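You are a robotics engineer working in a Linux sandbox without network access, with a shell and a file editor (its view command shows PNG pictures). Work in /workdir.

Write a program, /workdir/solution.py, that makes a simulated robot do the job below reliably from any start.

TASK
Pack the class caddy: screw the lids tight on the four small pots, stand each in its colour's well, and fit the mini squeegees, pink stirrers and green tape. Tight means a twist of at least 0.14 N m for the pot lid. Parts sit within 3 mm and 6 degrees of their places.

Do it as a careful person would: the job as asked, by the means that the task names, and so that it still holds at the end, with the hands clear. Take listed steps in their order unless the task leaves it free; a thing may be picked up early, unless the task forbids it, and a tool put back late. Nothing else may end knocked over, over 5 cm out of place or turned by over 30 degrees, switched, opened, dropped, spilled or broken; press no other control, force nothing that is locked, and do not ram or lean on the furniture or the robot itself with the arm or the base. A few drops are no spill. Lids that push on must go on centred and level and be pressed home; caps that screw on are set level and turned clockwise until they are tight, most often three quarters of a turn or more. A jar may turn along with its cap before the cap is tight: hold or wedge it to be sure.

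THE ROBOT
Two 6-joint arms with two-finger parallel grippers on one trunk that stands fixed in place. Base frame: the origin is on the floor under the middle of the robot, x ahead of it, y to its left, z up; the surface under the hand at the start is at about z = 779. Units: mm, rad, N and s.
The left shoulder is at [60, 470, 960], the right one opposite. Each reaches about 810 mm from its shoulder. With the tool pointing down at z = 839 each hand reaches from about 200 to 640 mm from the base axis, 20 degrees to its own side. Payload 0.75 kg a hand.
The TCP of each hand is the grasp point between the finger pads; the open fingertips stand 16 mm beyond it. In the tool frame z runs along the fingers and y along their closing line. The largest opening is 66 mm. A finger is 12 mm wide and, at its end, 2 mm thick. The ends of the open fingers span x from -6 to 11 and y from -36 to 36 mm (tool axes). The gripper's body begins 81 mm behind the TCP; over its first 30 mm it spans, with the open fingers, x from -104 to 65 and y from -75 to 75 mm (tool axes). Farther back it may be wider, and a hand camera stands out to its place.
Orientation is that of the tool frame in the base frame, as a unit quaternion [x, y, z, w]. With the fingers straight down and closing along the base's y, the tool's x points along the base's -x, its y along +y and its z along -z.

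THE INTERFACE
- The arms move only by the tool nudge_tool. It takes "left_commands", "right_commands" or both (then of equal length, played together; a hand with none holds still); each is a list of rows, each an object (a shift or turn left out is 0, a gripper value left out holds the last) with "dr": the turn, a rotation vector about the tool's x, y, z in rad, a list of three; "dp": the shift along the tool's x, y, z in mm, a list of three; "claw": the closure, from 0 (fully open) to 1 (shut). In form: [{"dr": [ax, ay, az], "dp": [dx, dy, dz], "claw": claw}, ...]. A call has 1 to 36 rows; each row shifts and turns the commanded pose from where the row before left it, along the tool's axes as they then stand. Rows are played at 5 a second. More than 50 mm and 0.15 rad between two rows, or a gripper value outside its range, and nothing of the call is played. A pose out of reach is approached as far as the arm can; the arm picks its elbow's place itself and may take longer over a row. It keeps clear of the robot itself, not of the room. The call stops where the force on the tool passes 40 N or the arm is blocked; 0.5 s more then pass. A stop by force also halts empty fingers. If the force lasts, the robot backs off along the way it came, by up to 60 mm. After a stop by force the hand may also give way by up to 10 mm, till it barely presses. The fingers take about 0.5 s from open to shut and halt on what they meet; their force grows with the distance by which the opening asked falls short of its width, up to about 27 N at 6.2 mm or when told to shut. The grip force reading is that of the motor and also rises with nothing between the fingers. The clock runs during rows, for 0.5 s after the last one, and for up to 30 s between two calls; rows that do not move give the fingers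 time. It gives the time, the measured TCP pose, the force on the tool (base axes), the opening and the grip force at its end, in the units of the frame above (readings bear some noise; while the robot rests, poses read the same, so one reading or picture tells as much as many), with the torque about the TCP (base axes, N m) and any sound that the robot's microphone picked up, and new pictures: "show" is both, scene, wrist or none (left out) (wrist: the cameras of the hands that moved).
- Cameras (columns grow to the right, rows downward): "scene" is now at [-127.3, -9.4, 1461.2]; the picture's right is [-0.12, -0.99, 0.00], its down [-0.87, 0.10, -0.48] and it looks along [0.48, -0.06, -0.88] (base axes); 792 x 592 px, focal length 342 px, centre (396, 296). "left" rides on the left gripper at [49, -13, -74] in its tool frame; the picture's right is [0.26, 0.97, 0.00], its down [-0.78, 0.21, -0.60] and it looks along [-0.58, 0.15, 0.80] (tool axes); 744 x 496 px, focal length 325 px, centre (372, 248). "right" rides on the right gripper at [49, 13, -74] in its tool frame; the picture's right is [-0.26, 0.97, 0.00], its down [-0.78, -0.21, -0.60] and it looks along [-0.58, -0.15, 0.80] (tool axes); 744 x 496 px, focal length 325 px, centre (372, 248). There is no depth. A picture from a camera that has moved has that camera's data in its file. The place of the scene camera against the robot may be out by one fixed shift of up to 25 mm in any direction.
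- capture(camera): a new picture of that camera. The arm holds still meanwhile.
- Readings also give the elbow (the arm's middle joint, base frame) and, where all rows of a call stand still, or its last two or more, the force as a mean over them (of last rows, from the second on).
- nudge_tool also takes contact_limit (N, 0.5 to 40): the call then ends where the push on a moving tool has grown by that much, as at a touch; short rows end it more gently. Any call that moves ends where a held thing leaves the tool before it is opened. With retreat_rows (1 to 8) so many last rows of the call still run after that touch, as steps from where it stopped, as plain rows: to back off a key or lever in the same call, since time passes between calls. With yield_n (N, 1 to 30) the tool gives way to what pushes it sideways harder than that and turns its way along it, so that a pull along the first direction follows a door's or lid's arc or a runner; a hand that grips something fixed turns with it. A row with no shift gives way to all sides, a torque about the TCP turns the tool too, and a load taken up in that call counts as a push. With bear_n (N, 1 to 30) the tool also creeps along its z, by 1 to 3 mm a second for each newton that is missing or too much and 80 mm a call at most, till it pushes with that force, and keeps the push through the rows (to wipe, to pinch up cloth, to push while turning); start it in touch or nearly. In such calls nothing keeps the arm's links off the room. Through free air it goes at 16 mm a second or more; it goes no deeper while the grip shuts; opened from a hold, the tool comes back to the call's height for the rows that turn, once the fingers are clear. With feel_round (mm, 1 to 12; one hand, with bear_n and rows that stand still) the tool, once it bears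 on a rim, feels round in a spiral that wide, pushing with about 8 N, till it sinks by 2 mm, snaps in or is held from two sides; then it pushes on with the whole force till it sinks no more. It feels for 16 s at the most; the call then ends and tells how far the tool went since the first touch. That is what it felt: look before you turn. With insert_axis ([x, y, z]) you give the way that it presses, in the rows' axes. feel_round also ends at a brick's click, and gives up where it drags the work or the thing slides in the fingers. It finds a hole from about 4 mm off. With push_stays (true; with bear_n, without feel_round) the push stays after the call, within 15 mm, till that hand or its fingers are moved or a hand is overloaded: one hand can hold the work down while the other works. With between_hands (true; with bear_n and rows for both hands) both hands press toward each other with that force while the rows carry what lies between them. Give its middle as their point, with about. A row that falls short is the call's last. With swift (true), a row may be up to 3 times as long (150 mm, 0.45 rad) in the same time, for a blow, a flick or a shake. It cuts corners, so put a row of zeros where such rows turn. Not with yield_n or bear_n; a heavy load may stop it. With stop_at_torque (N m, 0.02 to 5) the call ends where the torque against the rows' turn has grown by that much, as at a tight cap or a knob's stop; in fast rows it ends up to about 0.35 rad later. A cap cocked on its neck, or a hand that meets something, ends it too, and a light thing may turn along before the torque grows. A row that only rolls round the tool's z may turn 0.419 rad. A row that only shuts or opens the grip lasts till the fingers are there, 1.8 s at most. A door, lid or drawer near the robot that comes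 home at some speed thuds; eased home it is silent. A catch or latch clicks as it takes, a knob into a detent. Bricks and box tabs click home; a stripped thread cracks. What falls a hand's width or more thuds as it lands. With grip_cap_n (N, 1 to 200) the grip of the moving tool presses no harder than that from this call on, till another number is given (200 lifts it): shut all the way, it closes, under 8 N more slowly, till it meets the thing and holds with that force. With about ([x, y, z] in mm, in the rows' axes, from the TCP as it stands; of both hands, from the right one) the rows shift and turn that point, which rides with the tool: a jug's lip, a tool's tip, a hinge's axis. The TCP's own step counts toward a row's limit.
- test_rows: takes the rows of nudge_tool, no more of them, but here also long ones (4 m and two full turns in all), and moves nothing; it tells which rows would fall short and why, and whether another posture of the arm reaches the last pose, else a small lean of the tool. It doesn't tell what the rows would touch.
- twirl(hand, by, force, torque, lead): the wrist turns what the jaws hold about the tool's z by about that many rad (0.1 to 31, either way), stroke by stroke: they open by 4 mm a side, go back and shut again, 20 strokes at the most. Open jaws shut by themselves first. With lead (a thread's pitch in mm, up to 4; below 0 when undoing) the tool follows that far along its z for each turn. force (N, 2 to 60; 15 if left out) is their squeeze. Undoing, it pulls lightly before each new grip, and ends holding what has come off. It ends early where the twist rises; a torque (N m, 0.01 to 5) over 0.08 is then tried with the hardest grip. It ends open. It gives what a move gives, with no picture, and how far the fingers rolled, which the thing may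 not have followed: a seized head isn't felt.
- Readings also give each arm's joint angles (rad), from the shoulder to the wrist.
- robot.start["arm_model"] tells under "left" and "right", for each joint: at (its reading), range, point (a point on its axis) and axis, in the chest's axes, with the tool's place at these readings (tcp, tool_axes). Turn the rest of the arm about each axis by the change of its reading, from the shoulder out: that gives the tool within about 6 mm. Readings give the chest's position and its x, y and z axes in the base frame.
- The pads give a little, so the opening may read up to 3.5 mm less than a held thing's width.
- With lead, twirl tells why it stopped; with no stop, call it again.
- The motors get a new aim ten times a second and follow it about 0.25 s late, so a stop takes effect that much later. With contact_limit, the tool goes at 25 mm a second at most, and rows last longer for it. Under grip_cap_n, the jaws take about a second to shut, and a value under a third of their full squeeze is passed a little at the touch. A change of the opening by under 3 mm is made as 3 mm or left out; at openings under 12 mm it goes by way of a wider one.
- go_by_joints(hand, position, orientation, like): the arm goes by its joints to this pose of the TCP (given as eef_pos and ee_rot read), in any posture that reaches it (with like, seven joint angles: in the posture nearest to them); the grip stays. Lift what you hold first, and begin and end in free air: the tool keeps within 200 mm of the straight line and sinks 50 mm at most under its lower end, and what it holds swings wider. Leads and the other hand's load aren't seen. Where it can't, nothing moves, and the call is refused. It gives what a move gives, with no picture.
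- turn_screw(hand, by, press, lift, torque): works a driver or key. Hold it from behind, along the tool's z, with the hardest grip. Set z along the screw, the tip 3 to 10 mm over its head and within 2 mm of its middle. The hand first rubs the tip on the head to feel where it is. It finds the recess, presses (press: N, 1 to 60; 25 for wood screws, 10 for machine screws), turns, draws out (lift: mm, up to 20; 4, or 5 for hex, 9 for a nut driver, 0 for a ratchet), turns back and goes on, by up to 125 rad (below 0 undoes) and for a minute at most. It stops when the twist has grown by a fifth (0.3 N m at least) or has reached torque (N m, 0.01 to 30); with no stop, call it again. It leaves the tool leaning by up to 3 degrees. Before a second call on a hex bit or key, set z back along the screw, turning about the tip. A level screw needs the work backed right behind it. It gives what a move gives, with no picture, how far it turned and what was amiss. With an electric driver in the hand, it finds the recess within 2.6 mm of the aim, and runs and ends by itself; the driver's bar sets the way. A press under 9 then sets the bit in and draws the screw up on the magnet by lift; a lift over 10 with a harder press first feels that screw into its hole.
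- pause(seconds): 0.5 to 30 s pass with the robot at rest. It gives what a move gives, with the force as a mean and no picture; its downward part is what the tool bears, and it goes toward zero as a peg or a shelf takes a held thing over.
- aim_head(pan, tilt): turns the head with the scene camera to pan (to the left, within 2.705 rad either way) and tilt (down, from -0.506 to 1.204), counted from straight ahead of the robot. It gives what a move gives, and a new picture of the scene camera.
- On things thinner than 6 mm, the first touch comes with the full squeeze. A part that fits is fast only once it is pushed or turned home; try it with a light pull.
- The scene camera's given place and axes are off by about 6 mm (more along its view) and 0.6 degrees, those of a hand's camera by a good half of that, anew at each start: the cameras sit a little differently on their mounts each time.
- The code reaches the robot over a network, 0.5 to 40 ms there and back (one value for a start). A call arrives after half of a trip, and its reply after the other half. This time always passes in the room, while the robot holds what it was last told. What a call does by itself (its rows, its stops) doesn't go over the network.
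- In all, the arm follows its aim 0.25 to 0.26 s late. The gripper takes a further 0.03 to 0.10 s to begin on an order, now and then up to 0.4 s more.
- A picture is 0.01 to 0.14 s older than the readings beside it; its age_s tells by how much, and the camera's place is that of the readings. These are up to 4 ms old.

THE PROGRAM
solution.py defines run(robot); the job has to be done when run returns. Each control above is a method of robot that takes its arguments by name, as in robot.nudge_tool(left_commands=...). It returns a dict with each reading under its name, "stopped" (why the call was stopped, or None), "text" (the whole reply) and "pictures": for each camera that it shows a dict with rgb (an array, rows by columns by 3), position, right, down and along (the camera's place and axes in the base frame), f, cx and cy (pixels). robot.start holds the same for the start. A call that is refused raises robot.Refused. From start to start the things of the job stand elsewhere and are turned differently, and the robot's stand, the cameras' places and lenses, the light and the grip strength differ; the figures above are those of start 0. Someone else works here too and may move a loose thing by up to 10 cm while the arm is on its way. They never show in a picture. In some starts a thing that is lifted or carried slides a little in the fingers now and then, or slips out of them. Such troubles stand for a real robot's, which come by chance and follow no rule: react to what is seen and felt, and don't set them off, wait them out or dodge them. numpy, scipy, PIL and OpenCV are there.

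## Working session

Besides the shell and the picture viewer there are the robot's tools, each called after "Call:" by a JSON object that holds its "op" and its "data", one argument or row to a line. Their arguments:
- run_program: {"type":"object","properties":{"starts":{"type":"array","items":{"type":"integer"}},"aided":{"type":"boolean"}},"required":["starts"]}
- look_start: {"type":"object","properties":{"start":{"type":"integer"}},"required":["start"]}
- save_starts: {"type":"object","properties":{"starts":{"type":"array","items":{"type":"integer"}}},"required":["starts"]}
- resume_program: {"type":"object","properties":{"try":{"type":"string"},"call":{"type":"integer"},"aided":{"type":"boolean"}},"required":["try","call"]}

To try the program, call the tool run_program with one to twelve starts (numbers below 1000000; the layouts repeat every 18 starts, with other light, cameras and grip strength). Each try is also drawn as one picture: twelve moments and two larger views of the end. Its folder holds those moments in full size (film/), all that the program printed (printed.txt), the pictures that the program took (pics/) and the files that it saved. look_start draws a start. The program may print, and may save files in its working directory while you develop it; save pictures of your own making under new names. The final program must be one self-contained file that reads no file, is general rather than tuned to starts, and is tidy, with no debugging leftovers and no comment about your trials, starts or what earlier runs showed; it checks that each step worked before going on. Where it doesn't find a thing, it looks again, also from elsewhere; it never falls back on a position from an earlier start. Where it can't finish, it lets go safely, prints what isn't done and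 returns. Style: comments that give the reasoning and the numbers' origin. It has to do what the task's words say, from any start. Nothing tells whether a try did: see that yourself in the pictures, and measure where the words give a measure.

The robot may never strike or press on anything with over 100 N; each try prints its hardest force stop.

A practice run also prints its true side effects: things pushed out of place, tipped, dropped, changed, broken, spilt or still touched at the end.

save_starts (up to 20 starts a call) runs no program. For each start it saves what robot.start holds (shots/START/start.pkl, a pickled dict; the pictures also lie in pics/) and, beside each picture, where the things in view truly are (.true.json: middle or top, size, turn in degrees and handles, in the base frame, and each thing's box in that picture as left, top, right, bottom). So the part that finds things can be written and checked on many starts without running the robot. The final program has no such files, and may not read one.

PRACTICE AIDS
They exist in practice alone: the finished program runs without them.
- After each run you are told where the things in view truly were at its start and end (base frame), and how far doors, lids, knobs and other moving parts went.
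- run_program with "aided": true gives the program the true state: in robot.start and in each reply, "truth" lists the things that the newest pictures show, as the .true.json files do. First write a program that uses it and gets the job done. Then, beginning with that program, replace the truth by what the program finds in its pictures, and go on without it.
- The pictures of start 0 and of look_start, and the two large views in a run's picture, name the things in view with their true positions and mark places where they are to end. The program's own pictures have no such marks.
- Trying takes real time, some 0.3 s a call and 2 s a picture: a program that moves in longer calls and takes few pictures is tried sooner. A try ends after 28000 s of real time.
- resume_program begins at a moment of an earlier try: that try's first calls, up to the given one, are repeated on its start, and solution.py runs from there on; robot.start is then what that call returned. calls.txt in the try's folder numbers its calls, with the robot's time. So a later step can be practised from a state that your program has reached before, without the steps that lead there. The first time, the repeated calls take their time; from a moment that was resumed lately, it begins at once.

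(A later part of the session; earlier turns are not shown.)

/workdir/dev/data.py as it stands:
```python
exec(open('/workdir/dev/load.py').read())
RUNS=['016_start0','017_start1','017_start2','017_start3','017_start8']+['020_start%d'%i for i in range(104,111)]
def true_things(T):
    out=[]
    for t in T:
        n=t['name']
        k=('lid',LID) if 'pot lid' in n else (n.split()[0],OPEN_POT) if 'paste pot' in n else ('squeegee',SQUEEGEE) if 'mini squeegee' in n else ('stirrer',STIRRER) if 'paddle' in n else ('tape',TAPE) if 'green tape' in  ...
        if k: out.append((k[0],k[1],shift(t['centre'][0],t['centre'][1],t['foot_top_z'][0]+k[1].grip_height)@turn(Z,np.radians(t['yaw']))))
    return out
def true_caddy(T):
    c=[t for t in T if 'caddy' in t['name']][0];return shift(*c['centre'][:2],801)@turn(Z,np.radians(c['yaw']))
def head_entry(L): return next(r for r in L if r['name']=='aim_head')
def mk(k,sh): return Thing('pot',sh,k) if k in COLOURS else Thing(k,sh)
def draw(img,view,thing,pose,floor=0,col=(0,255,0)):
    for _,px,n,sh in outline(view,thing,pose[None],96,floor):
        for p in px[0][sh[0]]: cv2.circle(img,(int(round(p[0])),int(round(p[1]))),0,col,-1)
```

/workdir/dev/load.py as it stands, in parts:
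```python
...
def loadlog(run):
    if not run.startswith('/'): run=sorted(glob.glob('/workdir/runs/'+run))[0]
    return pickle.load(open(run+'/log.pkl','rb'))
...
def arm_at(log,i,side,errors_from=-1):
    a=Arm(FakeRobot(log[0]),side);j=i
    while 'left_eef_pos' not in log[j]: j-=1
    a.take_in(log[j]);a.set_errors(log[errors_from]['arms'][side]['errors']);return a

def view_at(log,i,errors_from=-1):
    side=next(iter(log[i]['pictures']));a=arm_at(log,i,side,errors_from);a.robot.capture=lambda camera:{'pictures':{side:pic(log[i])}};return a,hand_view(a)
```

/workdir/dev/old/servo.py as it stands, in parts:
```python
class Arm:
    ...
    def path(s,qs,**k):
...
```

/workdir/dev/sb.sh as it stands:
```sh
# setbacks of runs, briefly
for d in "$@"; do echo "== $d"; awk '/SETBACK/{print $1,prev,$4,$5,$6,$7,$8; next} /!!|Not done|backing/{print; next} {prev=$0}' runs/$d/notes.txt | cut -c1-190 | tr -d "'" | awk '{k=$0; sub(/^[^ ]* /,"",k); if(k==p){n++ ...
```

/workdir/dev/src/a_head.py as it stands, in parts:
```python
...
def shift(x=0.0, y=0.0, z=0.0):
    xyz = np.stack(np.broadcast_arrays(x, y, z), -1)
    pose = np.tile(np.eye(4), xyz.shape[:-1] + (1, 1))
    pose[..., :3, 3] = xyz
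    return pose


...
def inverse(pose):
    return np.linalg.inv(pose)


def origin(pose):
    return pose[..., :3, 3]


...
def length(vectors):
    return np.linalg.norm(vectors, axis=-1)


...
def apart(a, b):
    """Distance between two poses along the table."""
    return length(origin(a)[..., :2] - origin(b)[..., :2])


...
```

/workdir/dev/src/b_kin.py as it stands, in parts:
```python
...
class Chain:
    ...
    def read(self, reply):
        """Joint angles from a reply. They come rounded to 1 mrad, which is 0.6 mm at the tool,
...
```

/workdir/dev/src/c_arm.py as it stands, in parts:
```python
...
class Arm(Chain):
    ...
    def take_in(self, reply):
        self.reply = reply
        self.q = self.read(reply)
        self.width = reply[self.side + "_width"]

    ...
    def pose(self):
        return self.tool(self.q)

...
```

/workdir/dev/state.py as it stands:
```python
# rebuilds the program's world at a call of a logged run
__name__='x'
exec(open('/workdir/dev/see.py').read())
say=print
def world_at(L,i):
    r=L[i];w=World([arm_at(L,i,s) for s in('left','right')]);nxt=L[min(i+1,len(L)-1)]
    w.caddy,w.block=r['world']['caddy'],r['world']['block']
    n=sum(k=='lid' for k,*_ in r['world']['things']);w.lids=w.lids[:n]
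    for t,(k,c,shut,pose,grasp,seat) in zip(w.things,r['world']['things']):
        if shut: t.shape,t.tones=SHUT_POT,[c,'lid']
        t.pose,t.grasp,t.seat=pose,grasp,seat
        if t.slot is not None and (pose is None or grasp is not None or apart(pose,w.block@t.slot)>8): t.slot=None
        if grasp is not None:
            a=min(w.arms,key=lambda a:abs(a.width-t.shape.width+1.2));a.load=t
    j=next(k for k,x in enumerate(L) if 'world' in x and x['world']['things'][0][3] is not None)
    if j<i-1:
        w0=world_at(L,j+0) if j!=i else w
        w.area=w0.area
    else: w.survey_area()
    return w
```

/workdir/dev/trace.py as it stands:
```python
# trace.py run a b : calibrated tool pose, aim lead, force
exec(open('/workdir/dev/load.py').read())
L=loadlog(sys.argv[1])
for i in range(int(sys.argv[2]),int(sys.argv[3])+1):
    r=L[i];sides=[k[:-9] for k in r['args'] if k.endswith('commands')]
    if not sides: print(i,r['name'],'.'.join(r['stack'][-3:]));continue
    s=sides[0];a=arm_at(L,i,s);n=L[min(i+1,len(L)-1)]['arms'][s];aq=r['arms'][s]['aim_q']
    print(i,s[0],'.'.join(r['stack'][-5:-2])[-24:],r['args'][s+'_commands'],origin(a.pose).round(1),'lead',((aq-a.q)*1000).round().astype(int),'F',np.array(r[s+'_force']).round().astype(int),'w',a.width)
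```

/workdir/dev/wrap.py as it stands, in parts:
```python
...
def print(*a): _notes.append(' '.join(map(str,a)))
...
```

```bash
cd /workdir; python3 dev/see.py 038_start10 140-158 0.6; cp /tmp/ov.png /tmp/a.png; python3 dev/trace.py 038_start10 140 160 | cut -c1-220
```

```text
140 l pick.slide.follow 1 [439.8 296.2 813.9] lead [ -3 -32 -16  -1   3  -2] F [ 0  0 -7] w 44.1
141 l set_lid.travel.follow 2 [440.6 295.5 861.4] lead [ -2 -30 -16  -1   9  -5] F [ 0  0 -6] w 44.1
142 l set_lid.travel.follow 33 [404.8 255.9 862.7] lead [ -4 -27   2   4  -5  -6] F [10 -7 -4] w 44.1
143 l set_lid.travel.follow 1 [404.2 256.5 846.9] lead [-3 -3  2  0 -8  1] F [ 2 -1  3] w 44.0
144 capture shut.set_lid.hand_view
145 l set_lid.travel.follow 2 [405.5 255.4 862.7] lead [ -3 -33  -8   2   0  -3] F [ 0  0 -6] w 44.0
146 l set_lid.travel.follow 2 [429.8 223.  861.9] lead [  1   0 -24  -2  10   3] F [-8  7  0] w 44.0
147 l set_lid.travel.follow 1 [431.1 224.3 844.7] lead [ 4 -4 -4 -1  0  4] F [ 0 -1  5] w 44.0
148 l set_lid.slide.follow 1 [430.9 224.5 838.2] lead [ 2 -5 -1 -2 -6  0] F [ 0 -1  4] w 44.0
149 l set_lid.slide.follow 1 [432.7 222.8 835.8] lead [  3  13   5   5 -16  -5] F [-1  0 17] w 44.0
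150 l set_lid.slide.follow 1 [432.3 224.5 838.3] lead [  1 -35 -14   4   3   0] F [-1  0 -8] w 44.0
151 l set_lid.slide.follow 1 [435.  223.1 835.3] lead [-4 11  7  2 -9  1] F [ 2 -1 18] w 44.0
152 l set_lid.slide.follow 1 [431.8 222.7 838.8] lead [  0 -37  -9  -2  -2  -2] F [ 1  0 -7] w 44.0
153 l set_lid.slide.follow 1 [434.3 221.5 835.2] lead [  4   8  12   3 -15  -2] F [ 2 -2 17] w 44.0
154 l set_lid.slide.follow 1 [435.8 220.9 844. ] lead [  4 -41  -5   0  -4   2] F [-1  0 -8] w 44.0
155 l set_lid.travel.follow 1 [437.5 220.9 863. ] lead [  2 -36 -10   1   2  -2] F [ 1  1 -8] w 44.0
156 l set_lid.travel.follow 2 [404.7 254.9 863.2] lead [  3 -31   4  -3  -5   5] F [10 -6 -4] w 44.0
157 l set_lid.travel.follow 1 [403.7 255.5 848.3] lead [ 3 -2 -1 -2 -4  5] F [ 2 -2  4] w 44.0
158 capture shut.set_lid.hand_view
159 r run.work.attempt 1 [ 373.  -404.8 1079. ] lead [ 0 -9 -7  2 -2  0] F [0 0 0] w 65.9
160 go_by_joints attempt.back_off.agree_on_aim
```

View /tmp/a.png

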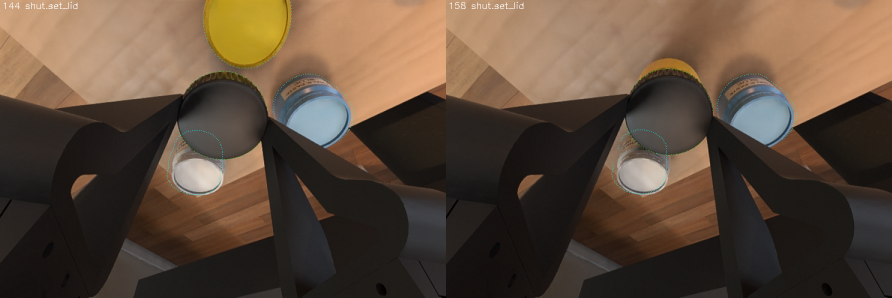

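```bash
cd /workdir; cat > /tmp/t6.py <<'EOF'
import re,os
exec(open('/workdir/dev/state.py').read())
for run in sorted(sum([glob.glob('/workdir/runs/'+g) for g in sys.argv[1:]],[])):
    L=loadlog(run);print('==',run[14:]);n=0
    for i,r in enumerate(L[:-2]):
        if r['name']=='capture' and r['stack'][-2:]==['set_lid','hand_view'] and n<5:
            n+=1;a,v=view_at(L,i);p=origin(a.pose)
            g=lambda r:[t[4] for t in r['world']['things'] if t[4] is not None]
            lid=min([t for t in r['truth'] if 'pot lid' in t['name']],key=lambda t:length(np.array(t['centre'])-p))
            # where the lid was gripped
            j=max(k for k in range(i) if 'pick' in L[k]['stack'] and 'grip' in L[k]['stack'])
            b=arm_at(L,j,a.side);b.take_in(L[j])
            if not g(L[i+1]): continue
            tr=origin(inverse(a.pose)@shift(*lid['centre']))
            print(i,a.side[0],'tcp at grip %.1f'%(b.pose[2,3]-785),'pick',origin(g(r)[0]).round(1),'sight',origin(g(L[i+1])[0]).round(1),'true',tr.round(1),'tilt',lid['tilt'],'w %.1f'%a.width,'mount',a.errors[11:14].round(1))
EOF
python3 /tmp/t6.py '038_*' 034_start19 034_start8 034_start24 2>&1 | cut -c1-200
```

```text
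== 034_start19
79 l tcp at grip 12.1 pick [ 1.3  0.  11.4] sight [ 0.  -0.3 10.5] true [-2.8  3.7 11.9] tilt 0 w 44.5 mount [-0.3  3.2 -1.4]
148 l tcp at grip 12.1 pick [-0.   0.  11.3] sight [-0.5 -0.5 11.7] true [-5.1  3.2 14.1] tilt 0 w 44.2 mount [-0.3  3.2 -1.4]
162 l tcp at grip 12.1 pick [-0.5 -0.5 11.7] sight [-0.9 -0.5 10.7] true [-5.   3.5 13.2] tilt 9 w 44.2 mount [-0.3  3.2 -1.4]
192 l tcp at grip 12.1 pick [ 1.   0.  11.4] sight [ 1.  -0.4 11.7] true [-3.2  3.2 13.6] tilt 0 w 44.2 mount [-0.3  3.2 -1.4]
264 l tcp at grip 12.4 pick [-0.   0.  11.5] sight [ 0.2 -0.4 11.9] true [-3.4  3.4 13.2] tilt 0 w 44.5 mount [-0.3  3.2 -1.4]
== 034_start24
77 l tcp at grip 11.3 pick [ 1.   0.  11.7] sight [ 1.  -0.2 11.2] true [ 8.2  0.7 12. ] tilt 1 w 44.6 mount [-2.6  2.6  2.2]
167 l tcp at grip 10.7 pick [ 1.   0.  10.5] sight [ 1.2 -0.1 10.7] true [ 8.6  4.6 11.5] tilt 0 w 44.2 mount [-2.6  2.6  2.2]
248 l tcp at grip 12.2 pick [-0.8  0.  11.5] sight [-0.6 -0.1 12.4] true [ 7.   0.8 12.6] tilt 0 w 44.2 mount [-2.6  2.6  2.2]
327 l tcp at grip 9.7 pick [-1.   0.  10.5] sight [-1.  -0.1 11.1] true [ 6.8  2.9 11.8] tilt 1 w 44.2 mount [-2.6  2.6  2.2]
== 034_start8
100 l tcp at grip 10.7 pick [1.2 0.  9.2] sight [1.2 0.2 9.7] true [-0.9  2.4 10.3] tilt 0 w 44.0 mount [-0.5  2.1  3. ]
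190 r tcp at grip 10.7 pick [ 0.1  0.  10.2] sight [ 0.2  0.  10.1] true [-0.4  0.8 10.3] tilt 0 w 44.4 mount [-0.2  0.9  4.1]
321 l tcp at grip 11.7 pick [ 0.6  0.  10.6] sight [ 0.6  0.2 10.7] true [-0.5  2.4 11.9] tilt 1 w 44.7 mount [-0.5  2.1  3. ]
397 l tcp at grip 10.2 pick [0.2 0.  9.8] sight [0.4 0.2 9.7] true [ 0.   2.  10.6] tilt 0 w 44.0 mount [-0.5  2.1  3. ]
== 038_start10
74 l tcp at grip 14.0 pick [ 0.6  0.  13.3] sight [ 0.6 -0.1 13.5] true [-1.6  4.8 15.4] tilt 0 w 44.5 mount [ 0.8  2.7 -1.1]
144 l tcp at grip 13.3 pick [ 0.4  0.  12. ] sight [ 1.5 -0.1 14.4] true [ 0.5  4.7 14.8] tilt 0 w 44.0 mount [ 0.8  2.7 -1.1]
158 l tcp at grip 13.3 pick [ 1.5 -0.1 14.4] sight [ 1.7 -0.2 18.2] true [ 0.8  4.4 19.3] tilt 1 w 44.0 mount [ 0.8  2.7 -1.1]
257 l tcp at grip 13.3 pick [ 1.7 -0.2 18.2] sight [ 1.6 -0.2 18.2] true [-0.5  4.1 19.5] tilt 1 w 44.0 mount [ 0.8  2.7 -1.1]
289 l tcp at grip 13.3 pick [ 1.6 -0.2 18.2] sight [ 0.3 -0.1  9.4] true [-0.8  3.7 10.5] tilt 14 w 44.0 mount [ 0.8  2.7 -1.1]
== 038_start11
76 l tcp at grip 12.2 pick [ 1.7  0.  11. ] sight [ 1.3 -0.1 11.2] true [-1.   1.2 12. ] tilt 1 w 44.5 mount [ 2.   1.4 -1. ]
132 l tcp at grip 12.7 pick [ 1.8  0.  11.8] sight [ 1.8  0.  11.8] true [-0.5  1.4 12.5] tilt 1 w 44.7 mount [ 2.   1.4 -1. ]
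229 l tcp at grip 11.9 pick [ 0.3  0.  10.8] sight [-0.2 -0.  11.4] true [-1.3  1.  11.2] tilt 0 w 44.5 mount [ 2.   1.4 -1. ]
302 l tcp at grip 11.2 pick [-1.4  0.  10.3] sight [-1.3 -0.2 10.8] true [-3.4  1.1 11.8] tilt 1 w 44.4 mount [ 2.   1.4 -1. ]
== 038_start12
73 l tcp at grip 14.8 pick [-0.3  0.  13.6] sight [-0.1 -0.  13.8] true [-1.8  1.1 15.3] tilt 0 w 44.6 mount [-2.   2.  -5.1]
170 l tcp at grip 14.0 pick [ 1.8  0.  13. ] sight [ 2.1 -0.  12.9] true [ 0.6 -0.  14.7] tilt 1 w 44.6 mount [-2.   2.  -5.1]
244 l tcp at grip 12.3 pick [ 2.2  0.  11.3] sight [ 2.2 -0.1 11.4] true [ 0.4  0.5 12.2] tilt 1 w 44.6 mount [-2.   2.  -5.1]
317 l tcp at grip 9.9 pick [-0.3  0.   9. ] sight [-0.4 -0.1  9. ] true [-1.9  0.7 10.8] tilt 1 w 44.6 mount [-2.   2.  -5.1]
== 038_start13
78 l tcp at grip 12.8 pick [-0.7  0.  10.1] sight [-0.3  0.1 10. ] true [ 2.6  4.5 12. ] tilt 0 w 44.5 mount [ 2.1 -2.  -8.2]
155 l tcp at grip 12.9 pick [-0.1  0.  10.8] sight [-0.2  0.1 10.5] true [ 1.9  5.5 14. ] tilt 0 w 44.5 mount [ 2.1 -2.  -8.2]
169 l tcp at grip 12.9 pick [-0.2  0.1 10.5] sight [-0.5  0.  10.2] true [ 1.6  5.6 12.7] tilt 1 w 44.5 mount [ 2.1 -2.  -8.2]
297 l tcp at grip 12.9 pick [-0.5  0.  10.2] sight [-0.7  0.  10.1] true [ 1.8  4.6 12.3] tilt 1 w 44.5 mount [ 2.1 -2.  -8.2]
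310 l tcp at grip 12.9 pick [-0.7  0.  10.1] sight [-6.9  0.  -2.1] true [-0.7  4.2 -7.8] tilt 3 w 42.5 mount [ 2.1 -2.  -8.2]
== 038_start14
75 l tcp at grip 11.3 pick [ 1.2  0.  10.5] sight [ 1.1 -0.1 10.9] true [ 0.8 -3.5 12.2] tilt 0 w 44.5 mount [ 1.4 -1.1 -5.6]
132 l tcp at grip 13.2 pick [-0.1  0.  12.3] sight [ 0.3 -0.  12.3] true [ 0.7 -3.  14.3] tilt 0 w 44.5 mount [ 1.4 -1.1 -5.6]
191 l tcp at grip 11.0 pick [ 0.3  0.  10.1] sight [ 0.7 -0.1 10.5] true [ 1.1 -3.6 11.4] tilt 0 w 44.2 mount [ 1.4 -1.1 -5.6]
280 l tcp at grip 14.0 pick [ 0.1  0.  13.1] sight [ 0.5  0.  12.6] true [ 1.  -3.6 13.9] tilt 1 w 44.1 mount [ 1.4 -1.1 -5.6]
== 038_start7
77 l tcp at grip 12.0 pick [ 1.1  0.  11.3] sight [ 0.7 -0.1 11.6] true [-4.5  1.6 12.6] tilt 0 w 44.6 mount [-0.5  0.6 -1.4]
166 l tcp at grip 11.0 pick [-0.2  0.  10.1] sight [-0.1 -0.1 10.3] true [-4.6  2.3 11.1] tilt 0 w 44.3 mount [-0.5  0.6 -1.4]
239 l tcp at grip 11.1 pick [-0.   0.  10.4] sight [ 0.3 -0.1 10.4] true [-5.   1.1 11.8] tilt 0 w 44.3 mount [-0.5  0.6 -1.4]
253 l tcp at grip 11.1 pick [ 0.3 -0.1 10.4] sight [ 0.3 -0.1 10.2] true [-4.8  1.4 11.4] tilt 0 w 44.3 mount [-0.5  0.6 -1.4]
417 l tcp at grip 42.3 pick [ 0.2  0.  10.3] sight [-0.3 -0.2  9.2] true [-5.9  0.7 10.5] tilt 28 w 44.8 mount [-0.5  0.6 -1.4]
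```

```bash
cd /workdir; grep -n "squeegee" runs/038_start10/notes.txt | cut -c1-260 | head -30; grep -n '!!' runs/038_start10/notes.txt | cut -c1-160; sh dev/sb.sh 038_start11 038_start14 | cut -c1-200
```

```text
86:[1188 1582] fit a squeegee at -95 mm
89:[1247 1678]   seat squeegee [-0.03  0.31 -0.16  0.02  0.01  0.  ] True
90:[1247 1678] fit a squeegee at -45 mm
93:[1316 1791]   seat squeegee [ 0.19  3.93 -0.37 -0.08  0.   -0.06] False
94:fit a squeegee at -45 mm: the squeegee does not sit right
96:[1323 1797] fit a squeegee at -45 mm
100:[1359 1854]   seat squeegee [-0.03 -0.66  0.02  0.03  0.01  0.01] True
127:inspect the caddy: the squeegee is not where it was seen
129:[1616 2310] fit a squeegee at -95 mm
130:fit a squeegee at -95 mm: no grip takes the squeegee to its place
132:[1642 2361] fit a squeegee at -95 mm
133:fit a squeegee at -95 mm: no grip takes the squeegee to its place
135:[1666 2409] fit a squeegee at -95 mm
136:fit a squeegee at -95 mm: no grip takes the squeegee to its place
138:[1690 2457] fit a squeegee at -95 mm
139:fit a squeegee at -95 mm: no grip takes the squeegee to its place
141:[1714 2504] fit a squeegee at -95 mm
142:fit a squeegee at -95 mm: no grip takes the squeegee to its place
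146:[1758 2598]   seat squeegee [-0.16 -0.    0.1   0.02  0.   -0.  ] True
196:[2516 3588] fit a squeegee at -95 mm
198:fit a squeegee at -95 mm: no grip takes the squeegee to its place
200:[2545 3656] fit a squeegee at -95 mm
201:fit a squeegee at -95 mm: no grip takes the squeegee to its place
203:[2570 3705] fit a squeegee at -95 mm
204:fit a squeegee at -95 mm: no grip takes the squeegee to its place
206:[2595 3754] fit a squeegee at -95 mm
207:fit a squeegee at -95 mm: no grip takes the squeegee to its place
209:[2620 3803] fit a squeegee at -95 mm
210:fit a squeegee at -95 mm: no grip takes the squeegee to its place
214:[2666 3901]   seat squeegee [-0.13 -0.22  0.08  0.01 -0.    0.  ] True
28:   !! call 262 stopped in row 4 (left hand): the force on the tool passed its limit at 40 N (the readings are from after the stop); the commanded pose is now
32:   !! call 293 stopped in row 2 (left hand): the force on the tool passed its limit at 40 N (the readings are from after the stop); the commanded pose is now
52:   !! call 457 stopped in row 4 (left hand): the force on the tool passed its limit at 40 N (the readings are from after the stop); the commanded pose is now
97:   !! call 1351 heard: thud, thud
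115:   !! call 1503 stopped in row 4 (left hand): the force on the tool passed its limit at 40 N (the readings are from after the stop); the commanded pose is n
191:   !! call 2510 stopped in row 2 (right hand): the held thing left the tool; the commanded pose is now the measured one
194:   !! call 2511 stopped in row 1 (right hand): the held thing left the tool; the commanded pose is now the measured one
== 038_start11
[576 fit a stirrer at +103 mm: the stirrer does not sit right [run]    
      (x2)
== 038_start14
[496 fit a squeegee at -45 mm: the squeegee does not sit right [run]    
[544 fit a stirrer at +68 mm: the stirrer does not sit right [run]    
[599 fit a tape at +15 mm: the tape is not where it was seen [__init__, bring, pick, sight] 
```

```bash
cd /workdir; sed -n 86,130p runs/038_start10/notes.txt | cut -c1-200; python3 dev/trace.py 038_start10 1322 1360 | cut -c1-170; python3 dev/see.py 038_start10 1323-1359 0.5
```

```text
[1188 1582] fit a squeegee at -95 mm
[1242 1674]   [ 0.08 -0.83 -4.91] home [  0.65  -0.9  -15.01] lean 0.79
[1243 1675]   release [  0.54  -0.14 -15.02]
[1247 1678]   seat squeegee [-0.03  0.31 -0.16  0.02  0.01  0.  ] True
[1247 1678] fit a squeegee at -45 mm
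[1311 1786]   [-1.58 -0.3  -0.54] [-1.22 -0.05 -1.77] [-0.52 -0.67 -4.43] home [  0.28  -0.92 -14.64] lean 0.91
[1312 1787]   release [  0.28  -1.01 -14.64]
[1316 1791]   seat squeegee [ 0.19  3.93 -0.37 -0.08  0.   -0.06] False
fit a squeegee at -45 mm: the squeegee does not sit right
[1316 1791] SETBACK ['run']
[1323 1797] fit a squeegee at -45 mm
   !! call 1351 heard: thud, thud
[1354 1850]   [ 0.71  0.46 -3.69] home [  0.8    0.12 -14.88] lean 0.54
[1355 1851]   release [  0.91  -0.17 -14.82]
[1359 1854]   seat squeegee [-0.03 -0.66  0.02  0.03  0.01  0.01] True
[1359 1854] fit a stirrer at +68 mm
[1388 1914]   caddy fit 0.0 0
[1388 1914]   vantage [  0 -45  14]
[1403 1926]   [-1.37  1.08 -1.57] [-0.4  -0.45 -4.09] home [ -0.55   0.28 -14.39] lean -0.91
[1404 1926]   release [ -0.43   0.99 -14.52]
[1408 1930]   seat stirrer [1.1  0.13 0.14 0.01 0.02 0.02] True
[1408 1930] fit a stirrer at +103 mm
[1440 1990]   [-0.83  0.4  -3.57] home [ -0.37  -4.79 -14.48] lean 0.77
[1441 1991]   release [ -0.27   1.12 -14.63]
[1445 1994]   seat stirrer [ 2.6  -0.01  0.02  0.03  0.03 -0.02] True
[1445 1994] fit a tape at +15 mm
fit a tape at +15 mm: the fingers met something on their way to the tape
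[1471 2050] SETBACK ['__init__', 'bring', 'pick']
[1478 2056] fit a tape at +15 mm
   !! call 1503 stopped in row 4 (left hand): the force on the tool passed its limit at 40 N (the readings are from after the stop); the commanded pose is now the mea
fit a tape at +15 mm: stopped in row 4 (left hand): the force on the tool passed its limit at 40 N (the readings are from after the stop); the commanded pose is now the measured one
[1503 2108] SETBACK ['__init__', 'bring', 'pick', 'settle', 'slide', 'follow', 'send', 'play']
[1510 2115] fit a tape at +15 mm
fit a tape at +15 mm: the fingers met something on their way to the tape
[1539 2171] SETBACK ['__init__', 'bring', 'pick']
[1546 2178] fit a tape at +15 mm
[1585 2251]   [ 0.67  0.44 -3.12] home [  0.49   0.27 -19.19] lean -0.49
[1585 2251]   release [  0.53   0.19 -19.19]
[1589 2255]   seat tape [ 0.81 -0.14  0.22  0.   -0.01  0.16] True
[1589 2255] inspect the caddy
[1609 2303]   seat red pot [-0.3   0.48  0.72  0.01  0.    0.14] True
inspect the caddy: the squeegee is not where it was seen
[1609 2303] SETBACK ['check_seat', 'sight']
[1616 2310] fit a squeegee at -95 mm
fit a squeegee at -95 mm: no grip takes the squeegee to its place
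1322 r run.work.attempt 1 [ 369.1 -404.1 1072. ] lead [ -3  -8 -13   0   7  -5] F [2 1 1] w 42.8
1323 go_by_joints attempt.back_off.agree_on_aim
1324 l park.travel.follow 15 [ 368.7  406.8 1072.9] lead [  1 -23   3  -3   6   3] F [ 9 -2  3] w 49.8
1325 aim_head attempt.update.head_view
1326 l ok_down_on.travel.follow 9 [ 448.7  195.6 1000.9] lead [  4 -15   1   2  -6   1] F [-14  10  -5] w 49.8
1327 capture hand_views.look_down_on.hand_view
1328 l ok_down_on.travel.follow 19 [424.2 119.2 989.7] lead [ -3 -35   3  -2  -8  -7] F [ 11 -11   1] w 49.8
1329 capture hand_views.look_down_on.hand_view
1330 l ok_down_on.travel.follow 18 [452.9 260.1 999.9] lead [  3  -5 -18  -1   8   4] F [-13   7  -5] w 49.8
1331 capture hand_views.look_down_on.hand_view
1332 l ok_down_on.travel.follow 20 [604.8 287.3 991.5] lead [  0 -11  -5  -1  -6  -7] F [-1  0  1] w 49.8
1333 capture hand_views.look_down_on.hand_view
1334 l park.travel.follow 13 [ 366.1  406.9 1073.5] lead [  1 -16  -2   3   2   3] F [11 -2  3] w 49.8
1335 r ok_down_on.travel.follow 11 [ 408.4  -30.4 1035.1] lead [ -1  -7 -16   4   0   7] F [-10 -12  -5] w 42.8
1336 capture hand_views.look_down_on.hand_view
1337 r ok_down_on.travel.follow 18 [ 446.  -154.7  980.8] lead [ -2 -12   6  -1   0  -3] F [-1 -1  2] w 42.8
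1338 capture hand_views.look_down_on.hand_view
1339 r ok_down_on.travel.follow 21 [ 583.5 -206.2 1001.4] lead [  1 -35  -6   0  -1   6] F [22  8  4] w 42.8
1340 capture hand_views.look_down_on.hand_view
1341 r park.travel.follow 14 [ 371.9 -406.  1073. ] lead [  2 -18   1  -3   0  -1] F [9 3 4] w 42.8
1342 l __init__.bring.pick 2 [ 363.9  408.  1073.2] lead [  1 -12  -8   0  -1   3] F [ 3  0 -1] w 42.8
1343 l pick.travel.follow 12 [557.4  97.  881.4] lead [ -1 -13  -8   8  -9  -9] F [-13  13   1] w 42.8
1344 capture bring.pick.hand_view
1345 l pick.slide.follow 2 [572.7  98.3 855.5] lead [  1  -5 -23   2   8  -4] F [-16  16   0] w 42.8
1346 l settle.slide.follow 2 [580.6  98.4 839.6] lead [  3 -12  -9   2  -9   4] F [-16  15   2] w 42.8
1347 l __init__.bring.pick 2 [581.3  97.8 839.7] lead [  2 -12  -9   5  -4   2] F [-16  14   1] w 35.1
1348 l pick.slide.follow 4 [579.4  97.9 865.9] lead [  2 -57 -16   3   2  -1] F [  1  -1 -11] w 35.1
1349 l aim.travel.follow 2 [573.4  97.3 868. ] lead [  0 -43   2   9  -8  -3] F [ 18 -17  -3] w 35.1
1350 capture goes_in.aim.hand_view
1351 l goes_in.slide.follow 1 [572.7 101.1 859. ] lead [  0 -40  -4   6  -5   0] F [ 17 -17  -4] w 35.1
1352 l goes_in.slide.follow 1 [573.5 101.6 851. ] lead [-1 -1 -6  4 -2  0] F [ 3 -3  4] w 35.1
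1353 l goes_home.slide.follow 1 [573.8 101.6 839.8] lead [-1 -2 -5  1 -4  2] F [ 2 -2  5] w 35.1
1354 capture run.goes_home.hand_view
1355 l settle.slide.follow 1 [574.2 101.5 839.9] lead [ -1  -9 -12  -4  -4   2] F [-12  12   1] w 35.1
1356 l run.let_go.relax 1 [574.2 101.2 840. ] lead [  0 -26  -5   4  -1  -1] F [ 11 -11  -1] w 35.1
1357 l pack.run.let_go 2 [574.2 101.2 840. ] lead [  0 -26  -5   4  -1  -1] F [ 0  0 -2] w 43.1
1358 l let_go.slide.follow 5 [548.7  99.8 881.3] lead [ -2 -39   0   5   1  -8] F [ 15 -15  -3] w 43.1
1359 capture pack.run.hand_view
1360 l park.travel.follow 12 [ 367.4  407.7 1073.7] lead [ -2 -19   1  -3   4  -5] F [10 -3  3] w 43.1
```

View /tmp/ov.png

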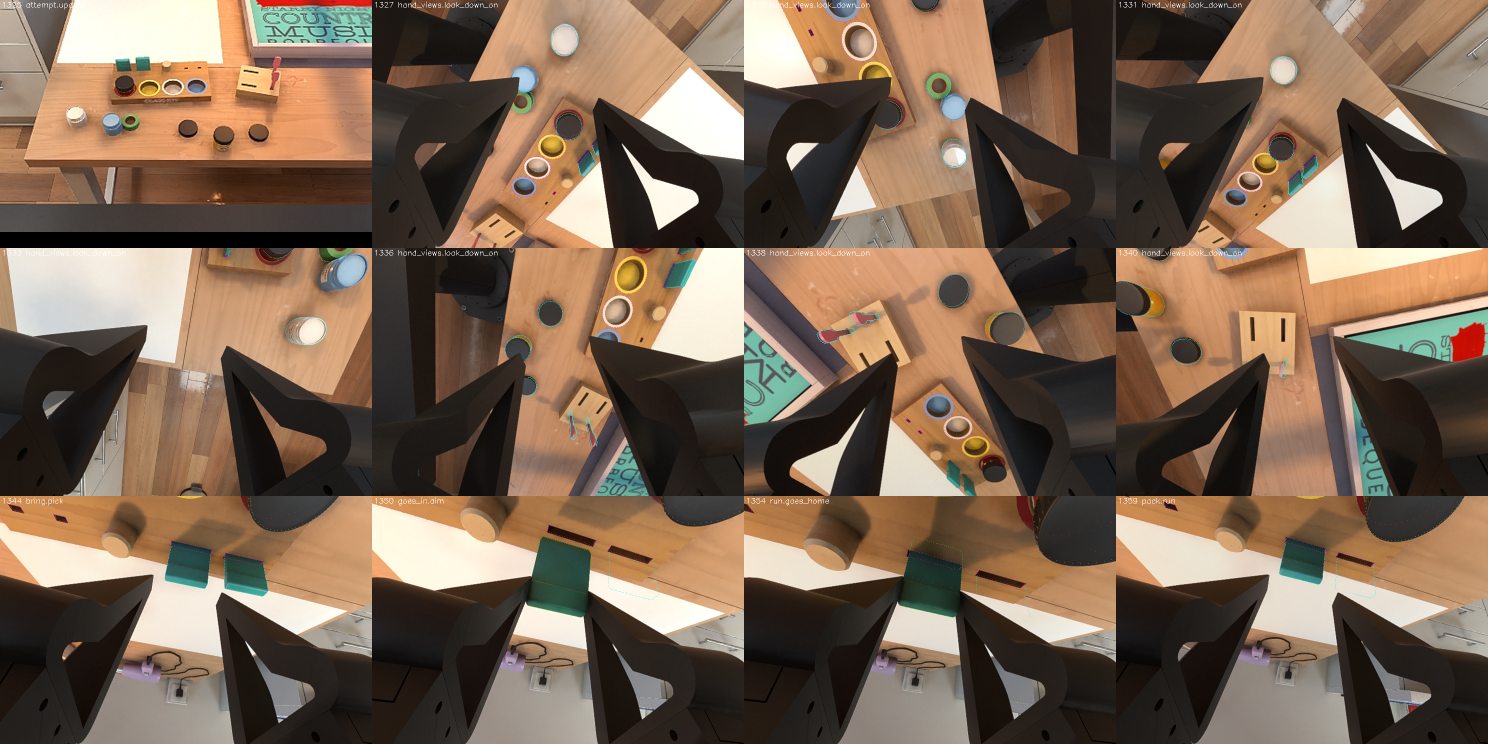

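```bash
cd /workdir; cat > /tmp/t7.py <<'EOF'
exec(open('/workdir/dev/state.py').read())
L=loadlog(sys.argv[1])
for i in range(int(sys.argv[2]),int(sys.argv[3])+1):
    r=L[i];print(i,r['stack'][-5:-2],r.get('time'),[(t['centre'],t['tilt'],t['yaw']) for t in r.get('truth',[]) if any(k in t['name'] for k in sys.argv[4].split(','))],r.get('left_width'),r.get('left_grip_force'),r.get('left_force'))
EOF
python3 /tmp/t7.py 038_start10 1343 1352 "mini sq,caddy" | cut -c1-260; python3 dev/see.py 038_start10 1344,1350 1.2; sed -n 1,40p dev/load.py
```

```text
1343 ['pick', 'travel', 'follow'] 1841.9 [([539.0, 48.0, 800.0], 0, -87.0), ([571.0, 145.0, 812.0], 0, -87.0), ([576.0, 95.0, 812.0], 8, -87.0)] 42.8 0.0 [-13.0, 12.9, 1.0]
1344 ['pack', '__init__', 'bring'] None [([539.0, 48.0, 800.0], 0, -87.0), ([571.0, 145.0, 812.0], 0, -87.0), ([576.0, 95.0, 812.0], 8, -87.0)] None None None
1345 ['pick', 'slide', 'follow'] 1843.0 [([539.0, 48.0, 800.0], 0, -87.0), ([571.0, 145.0, 812.0], 0, -87.0), ([576.0, 95.0, 812.0], 8, -87.0)] 42.8 0.0 [-16.0, 15.7, 0.2]
1346 ['settle', 'slide', 'follow'] 1844.0 [([539.0, 48.0, 800.0], 0, -87.0), ([571.0, 145.0, 812.0], 0, -87.0), ([576.0, 95.0, 812.0], 8, -87.0)] 42.8 0.1 [-15.5, 15.0, 1.7]
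1347 ['__init__', 'bring', 'pick'] 1845.1 [([539.0, 48.0, 800.0], 0, -87.0), ([571.0, 145.0, 812.0], 0, -87.0), ([576.0, 94.0, 812.0], 8, -87.0)] 35.1 32.9 [-16.4, 13.6, 0.8]
1348 ['pick', 'slide', 'follow'] 1846.4 [([536.0, 48.0, 817.0], 8, -87.0), ([569.0, 143.0, 842.0], 8, -87.0), ([574.0, 95.0, 838.0], 9, -87.0)] 35.1 33.3 [1.2, -0.8, -10.8]
1349 ['aim', 'travel', 'follow'] 1847.5 [([537.0, 51.0, 800.0], 0, -88.0), ([556.0, 433.0, 689.0], 116, 93.0), ([572.0, 94.0, 840.0], 2, -87.0)] 35.1 33.2 [17.5, -16.9, -2.9]
1350 ['pack', 'run', 'goes_in'] None [([537.0, 51.0, 800.0], 0, -88.0), ([555.0, 446.0, 656.0], 128, 93.0), ([572.0, 94.0, 840.0], 2, -88.0)] None None None
1351 ['goes_in', 'slide', 'follow'] 1848.5 [([537.0, 51.0, 800.0], 0, -88.0), ([397.0, 1375.0, 4.0], 88, -23.0), ([572.0, 98.0, 831.0], 1, -88.0)] 35.1 33.1 [17.1, -16.9, -3.5]
1352 ['goes_in', 'slide', 'follow'] 1849.2 [([537.0, 51.0, 800.0], 0, -88.0), ([393.0, 1394.0, 4.0], 87, -12.0), ([572.0, 98.0, 823.0], 1, -88.0)] 35.1 33.0 [3.3, -3.1, 3.5]
import glob,pickle,sys,time,json,os
for _f in sorted(glob.glob(''+os.environ.get('SRC','/workdir/dev/src')+'/*.py')): exec(compile(open(_f).read(),_f,'exec'))
np.set_printoptions(precision=2,suppress=True,linewidth=200)
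def montage(T,cols,name='/tmp/ov.png',sc=1):
    T=[cv2.resize(t,None,fx=sc,fy=sc,interpolation=cv2.INTER_AREA if sc<1 else cv2.INTER_CUBIC) if sc!=1 else t for t in T]
    h,w=max(t.shape[0] for t in T),max(t.shape[1] for t in T)
    T=[cv2.copyMakeBorder(t,0,h-t.shape[0],0,w-t.shape[1],0) for t in T]
    while len(T)%cols: T.append(T[0]*0)
    cv2.imwrite(name,np.vstack([np.hstack(T[i:i+cols]) for i in range(0,len(T),cols)])[...,::-1])
def loadlog(run):
    if not run.startswith('/'): run=sorted(glob.glob('/workdir/runs/'+run))[0]
    return pickle.load(open(run+'/log.pkl','rb'))
def pic(r,c=None):
    p=dict(r['pictures'][c or next(iter(r['pictures']))]);p['rgb']=cv2.imdecode(p['jpg'],1);return p
class FakeRobot:
    def __init__(s,start): s.start=start
def arm_at(log,i,side,errors_from=-1):
    a=Arm(FakeRobot(log[0]),side);j=i
    while 'left_eef_pos' not in log[j]: j-=1
    a.take_in(log[j]);a.set_errors(log[errors_from]['arms'][side]['errors']);return a

def view_at(log,i,errors_from=-1):
    side=next(iter(log[i]['pictures']));a=arm_at(log,i,side,errors_from);a.robot.capture=lambda camera:{'pictures':{side:pic(log[i])}};return a,hand_view(a)
```

View /tmp/ov.png

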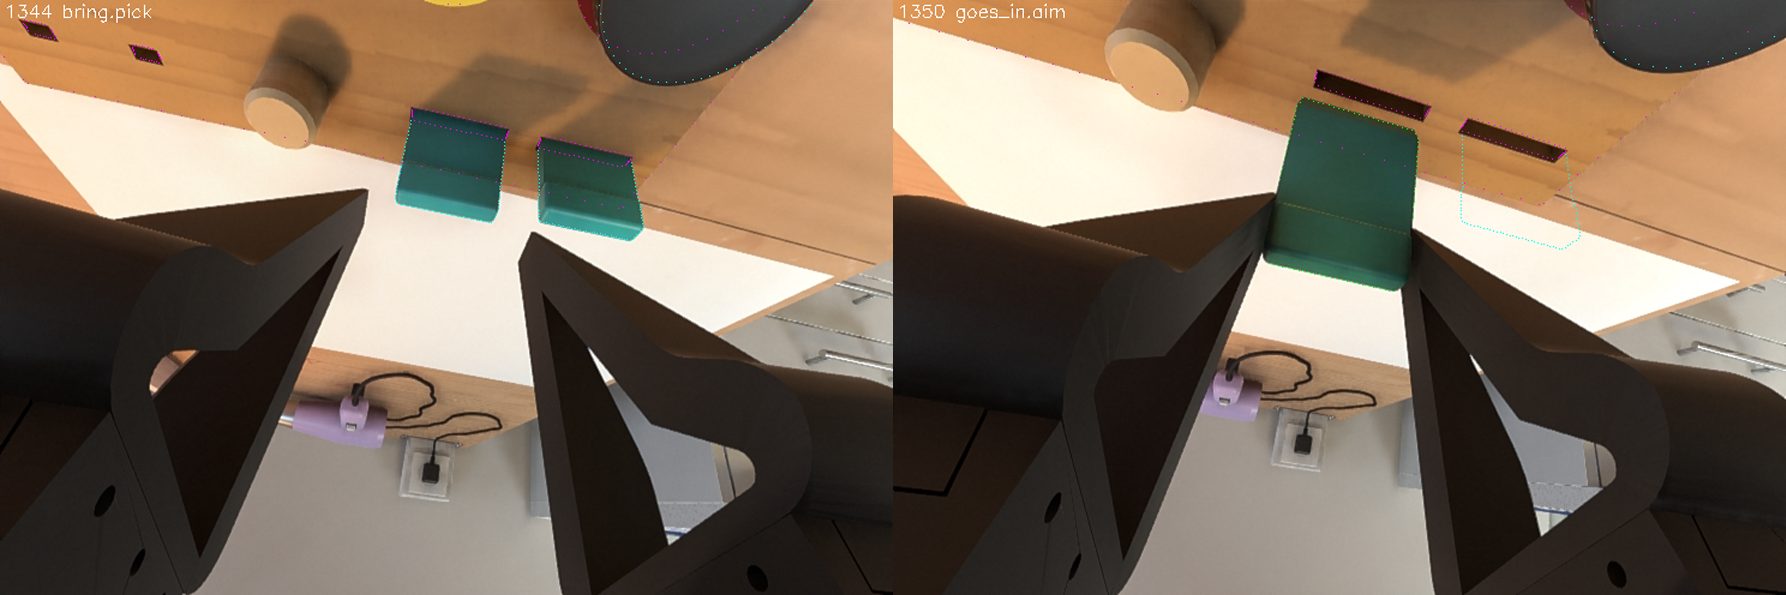

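```bash
cd /workdir; cat > /tmp/t8.py <<'EOF'
exec(open('/workdir/dev/data.py').read())
from collections import Counter
C=Counter()
for run in sorted(sum([glob.glob('/workdir/runs/'+g) for g in sys.argv[1:]],[])):
    if not os.path.exists(run+'/log.pkl'): continue
    L=loadlog(run);last=-9
    for i,r in enumerate(L):
        st=r.get('stack',[])
        if 'world' in r and i and 'pick' in st and 'slide' in st and 'grip' in L[i-1]['stack']:
            for k,c,shut,pose,grasp,seat in r['world']['things']:
                if grasp is not None and k in('squeegee','stirrer') and pose[2,3]>800:
                    C[k,'caddy' if apart(pose,r['world']['caddy'])<130 else 'block']+=1
        for t in r.get('truth',[]):
            if ('class caddy' in t['name'] or 'drying block' in t['name']) and t['tilt']>=1:
                if i-last>3: print(run[14:],i,t['name'],t['centre'],t['tilt'],st[-6:-2],[k for k,c,s,p,g,se in r['world']['things'] if g is not None])
                last=i
print(C)
EOF
python3 /tmp/t8.py '029*' '03*' | cut -c1-200
```

```text
032_start24 115 drying block [510.0, -162.0, 794.0] 1 ['pick', 'settle', 'slide', 'follow'] []
034_start27 529 drying block [569.0, -176.0, 794.0] 1 ['pick', 'settle', 'slide', 'follow'] []
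035_start19 162 class caddy [461.0, -69.0, 802.0] 2 ['run', 'goes_home', 'slide', 'follow'] ['squeegee']
035_start24 407 class caddy [533.0, 38.0, 818.0] 8 ['bring', 'pick', 'slide', 'follow'] ['stirrer']
035_start24 694 class caddy [314.0, -334.0, 1002.0] 9 ['head_view', 'park', 'travel', 'follow'] ['stirrer']
035_start27 554 class caddy [537.0, 30.0, 816.0] 8 ['bring', 'pick', 'slide', 'follow'] ['stirrer']
036_start24 371 class caddy [540.0, 40.0, 815.0] 7 ['bring', 'pick', 'slide', 'follow'] ['squeegee']
036_start24 976 class caddy [533.0, 39.0, 815.0] 7 ['bring', 'pick', 'slide', 'follow'] ['stirrer']
037_start8 996 drying block [546.0, -263.0, 799.0] 7 ['settle', 'slide', 'follow', 'send'] []
037_start8 1611 drying block [548.0, -265.0, 799.0] 8 ['settle', 'slide', 'follow', 'send'] []
038_start10 1348 class caddy [536.0, 48.0, 817.0] 8 ['bring', 'pick', 'slide', 'follow'] ['squeegee']
Counter({('squeegee', 'caddy'): 145, ('stirrer', 'caddy'): 123, ('stirrer', 'block'): 64, ('squeegee', 'block'): 63})
```

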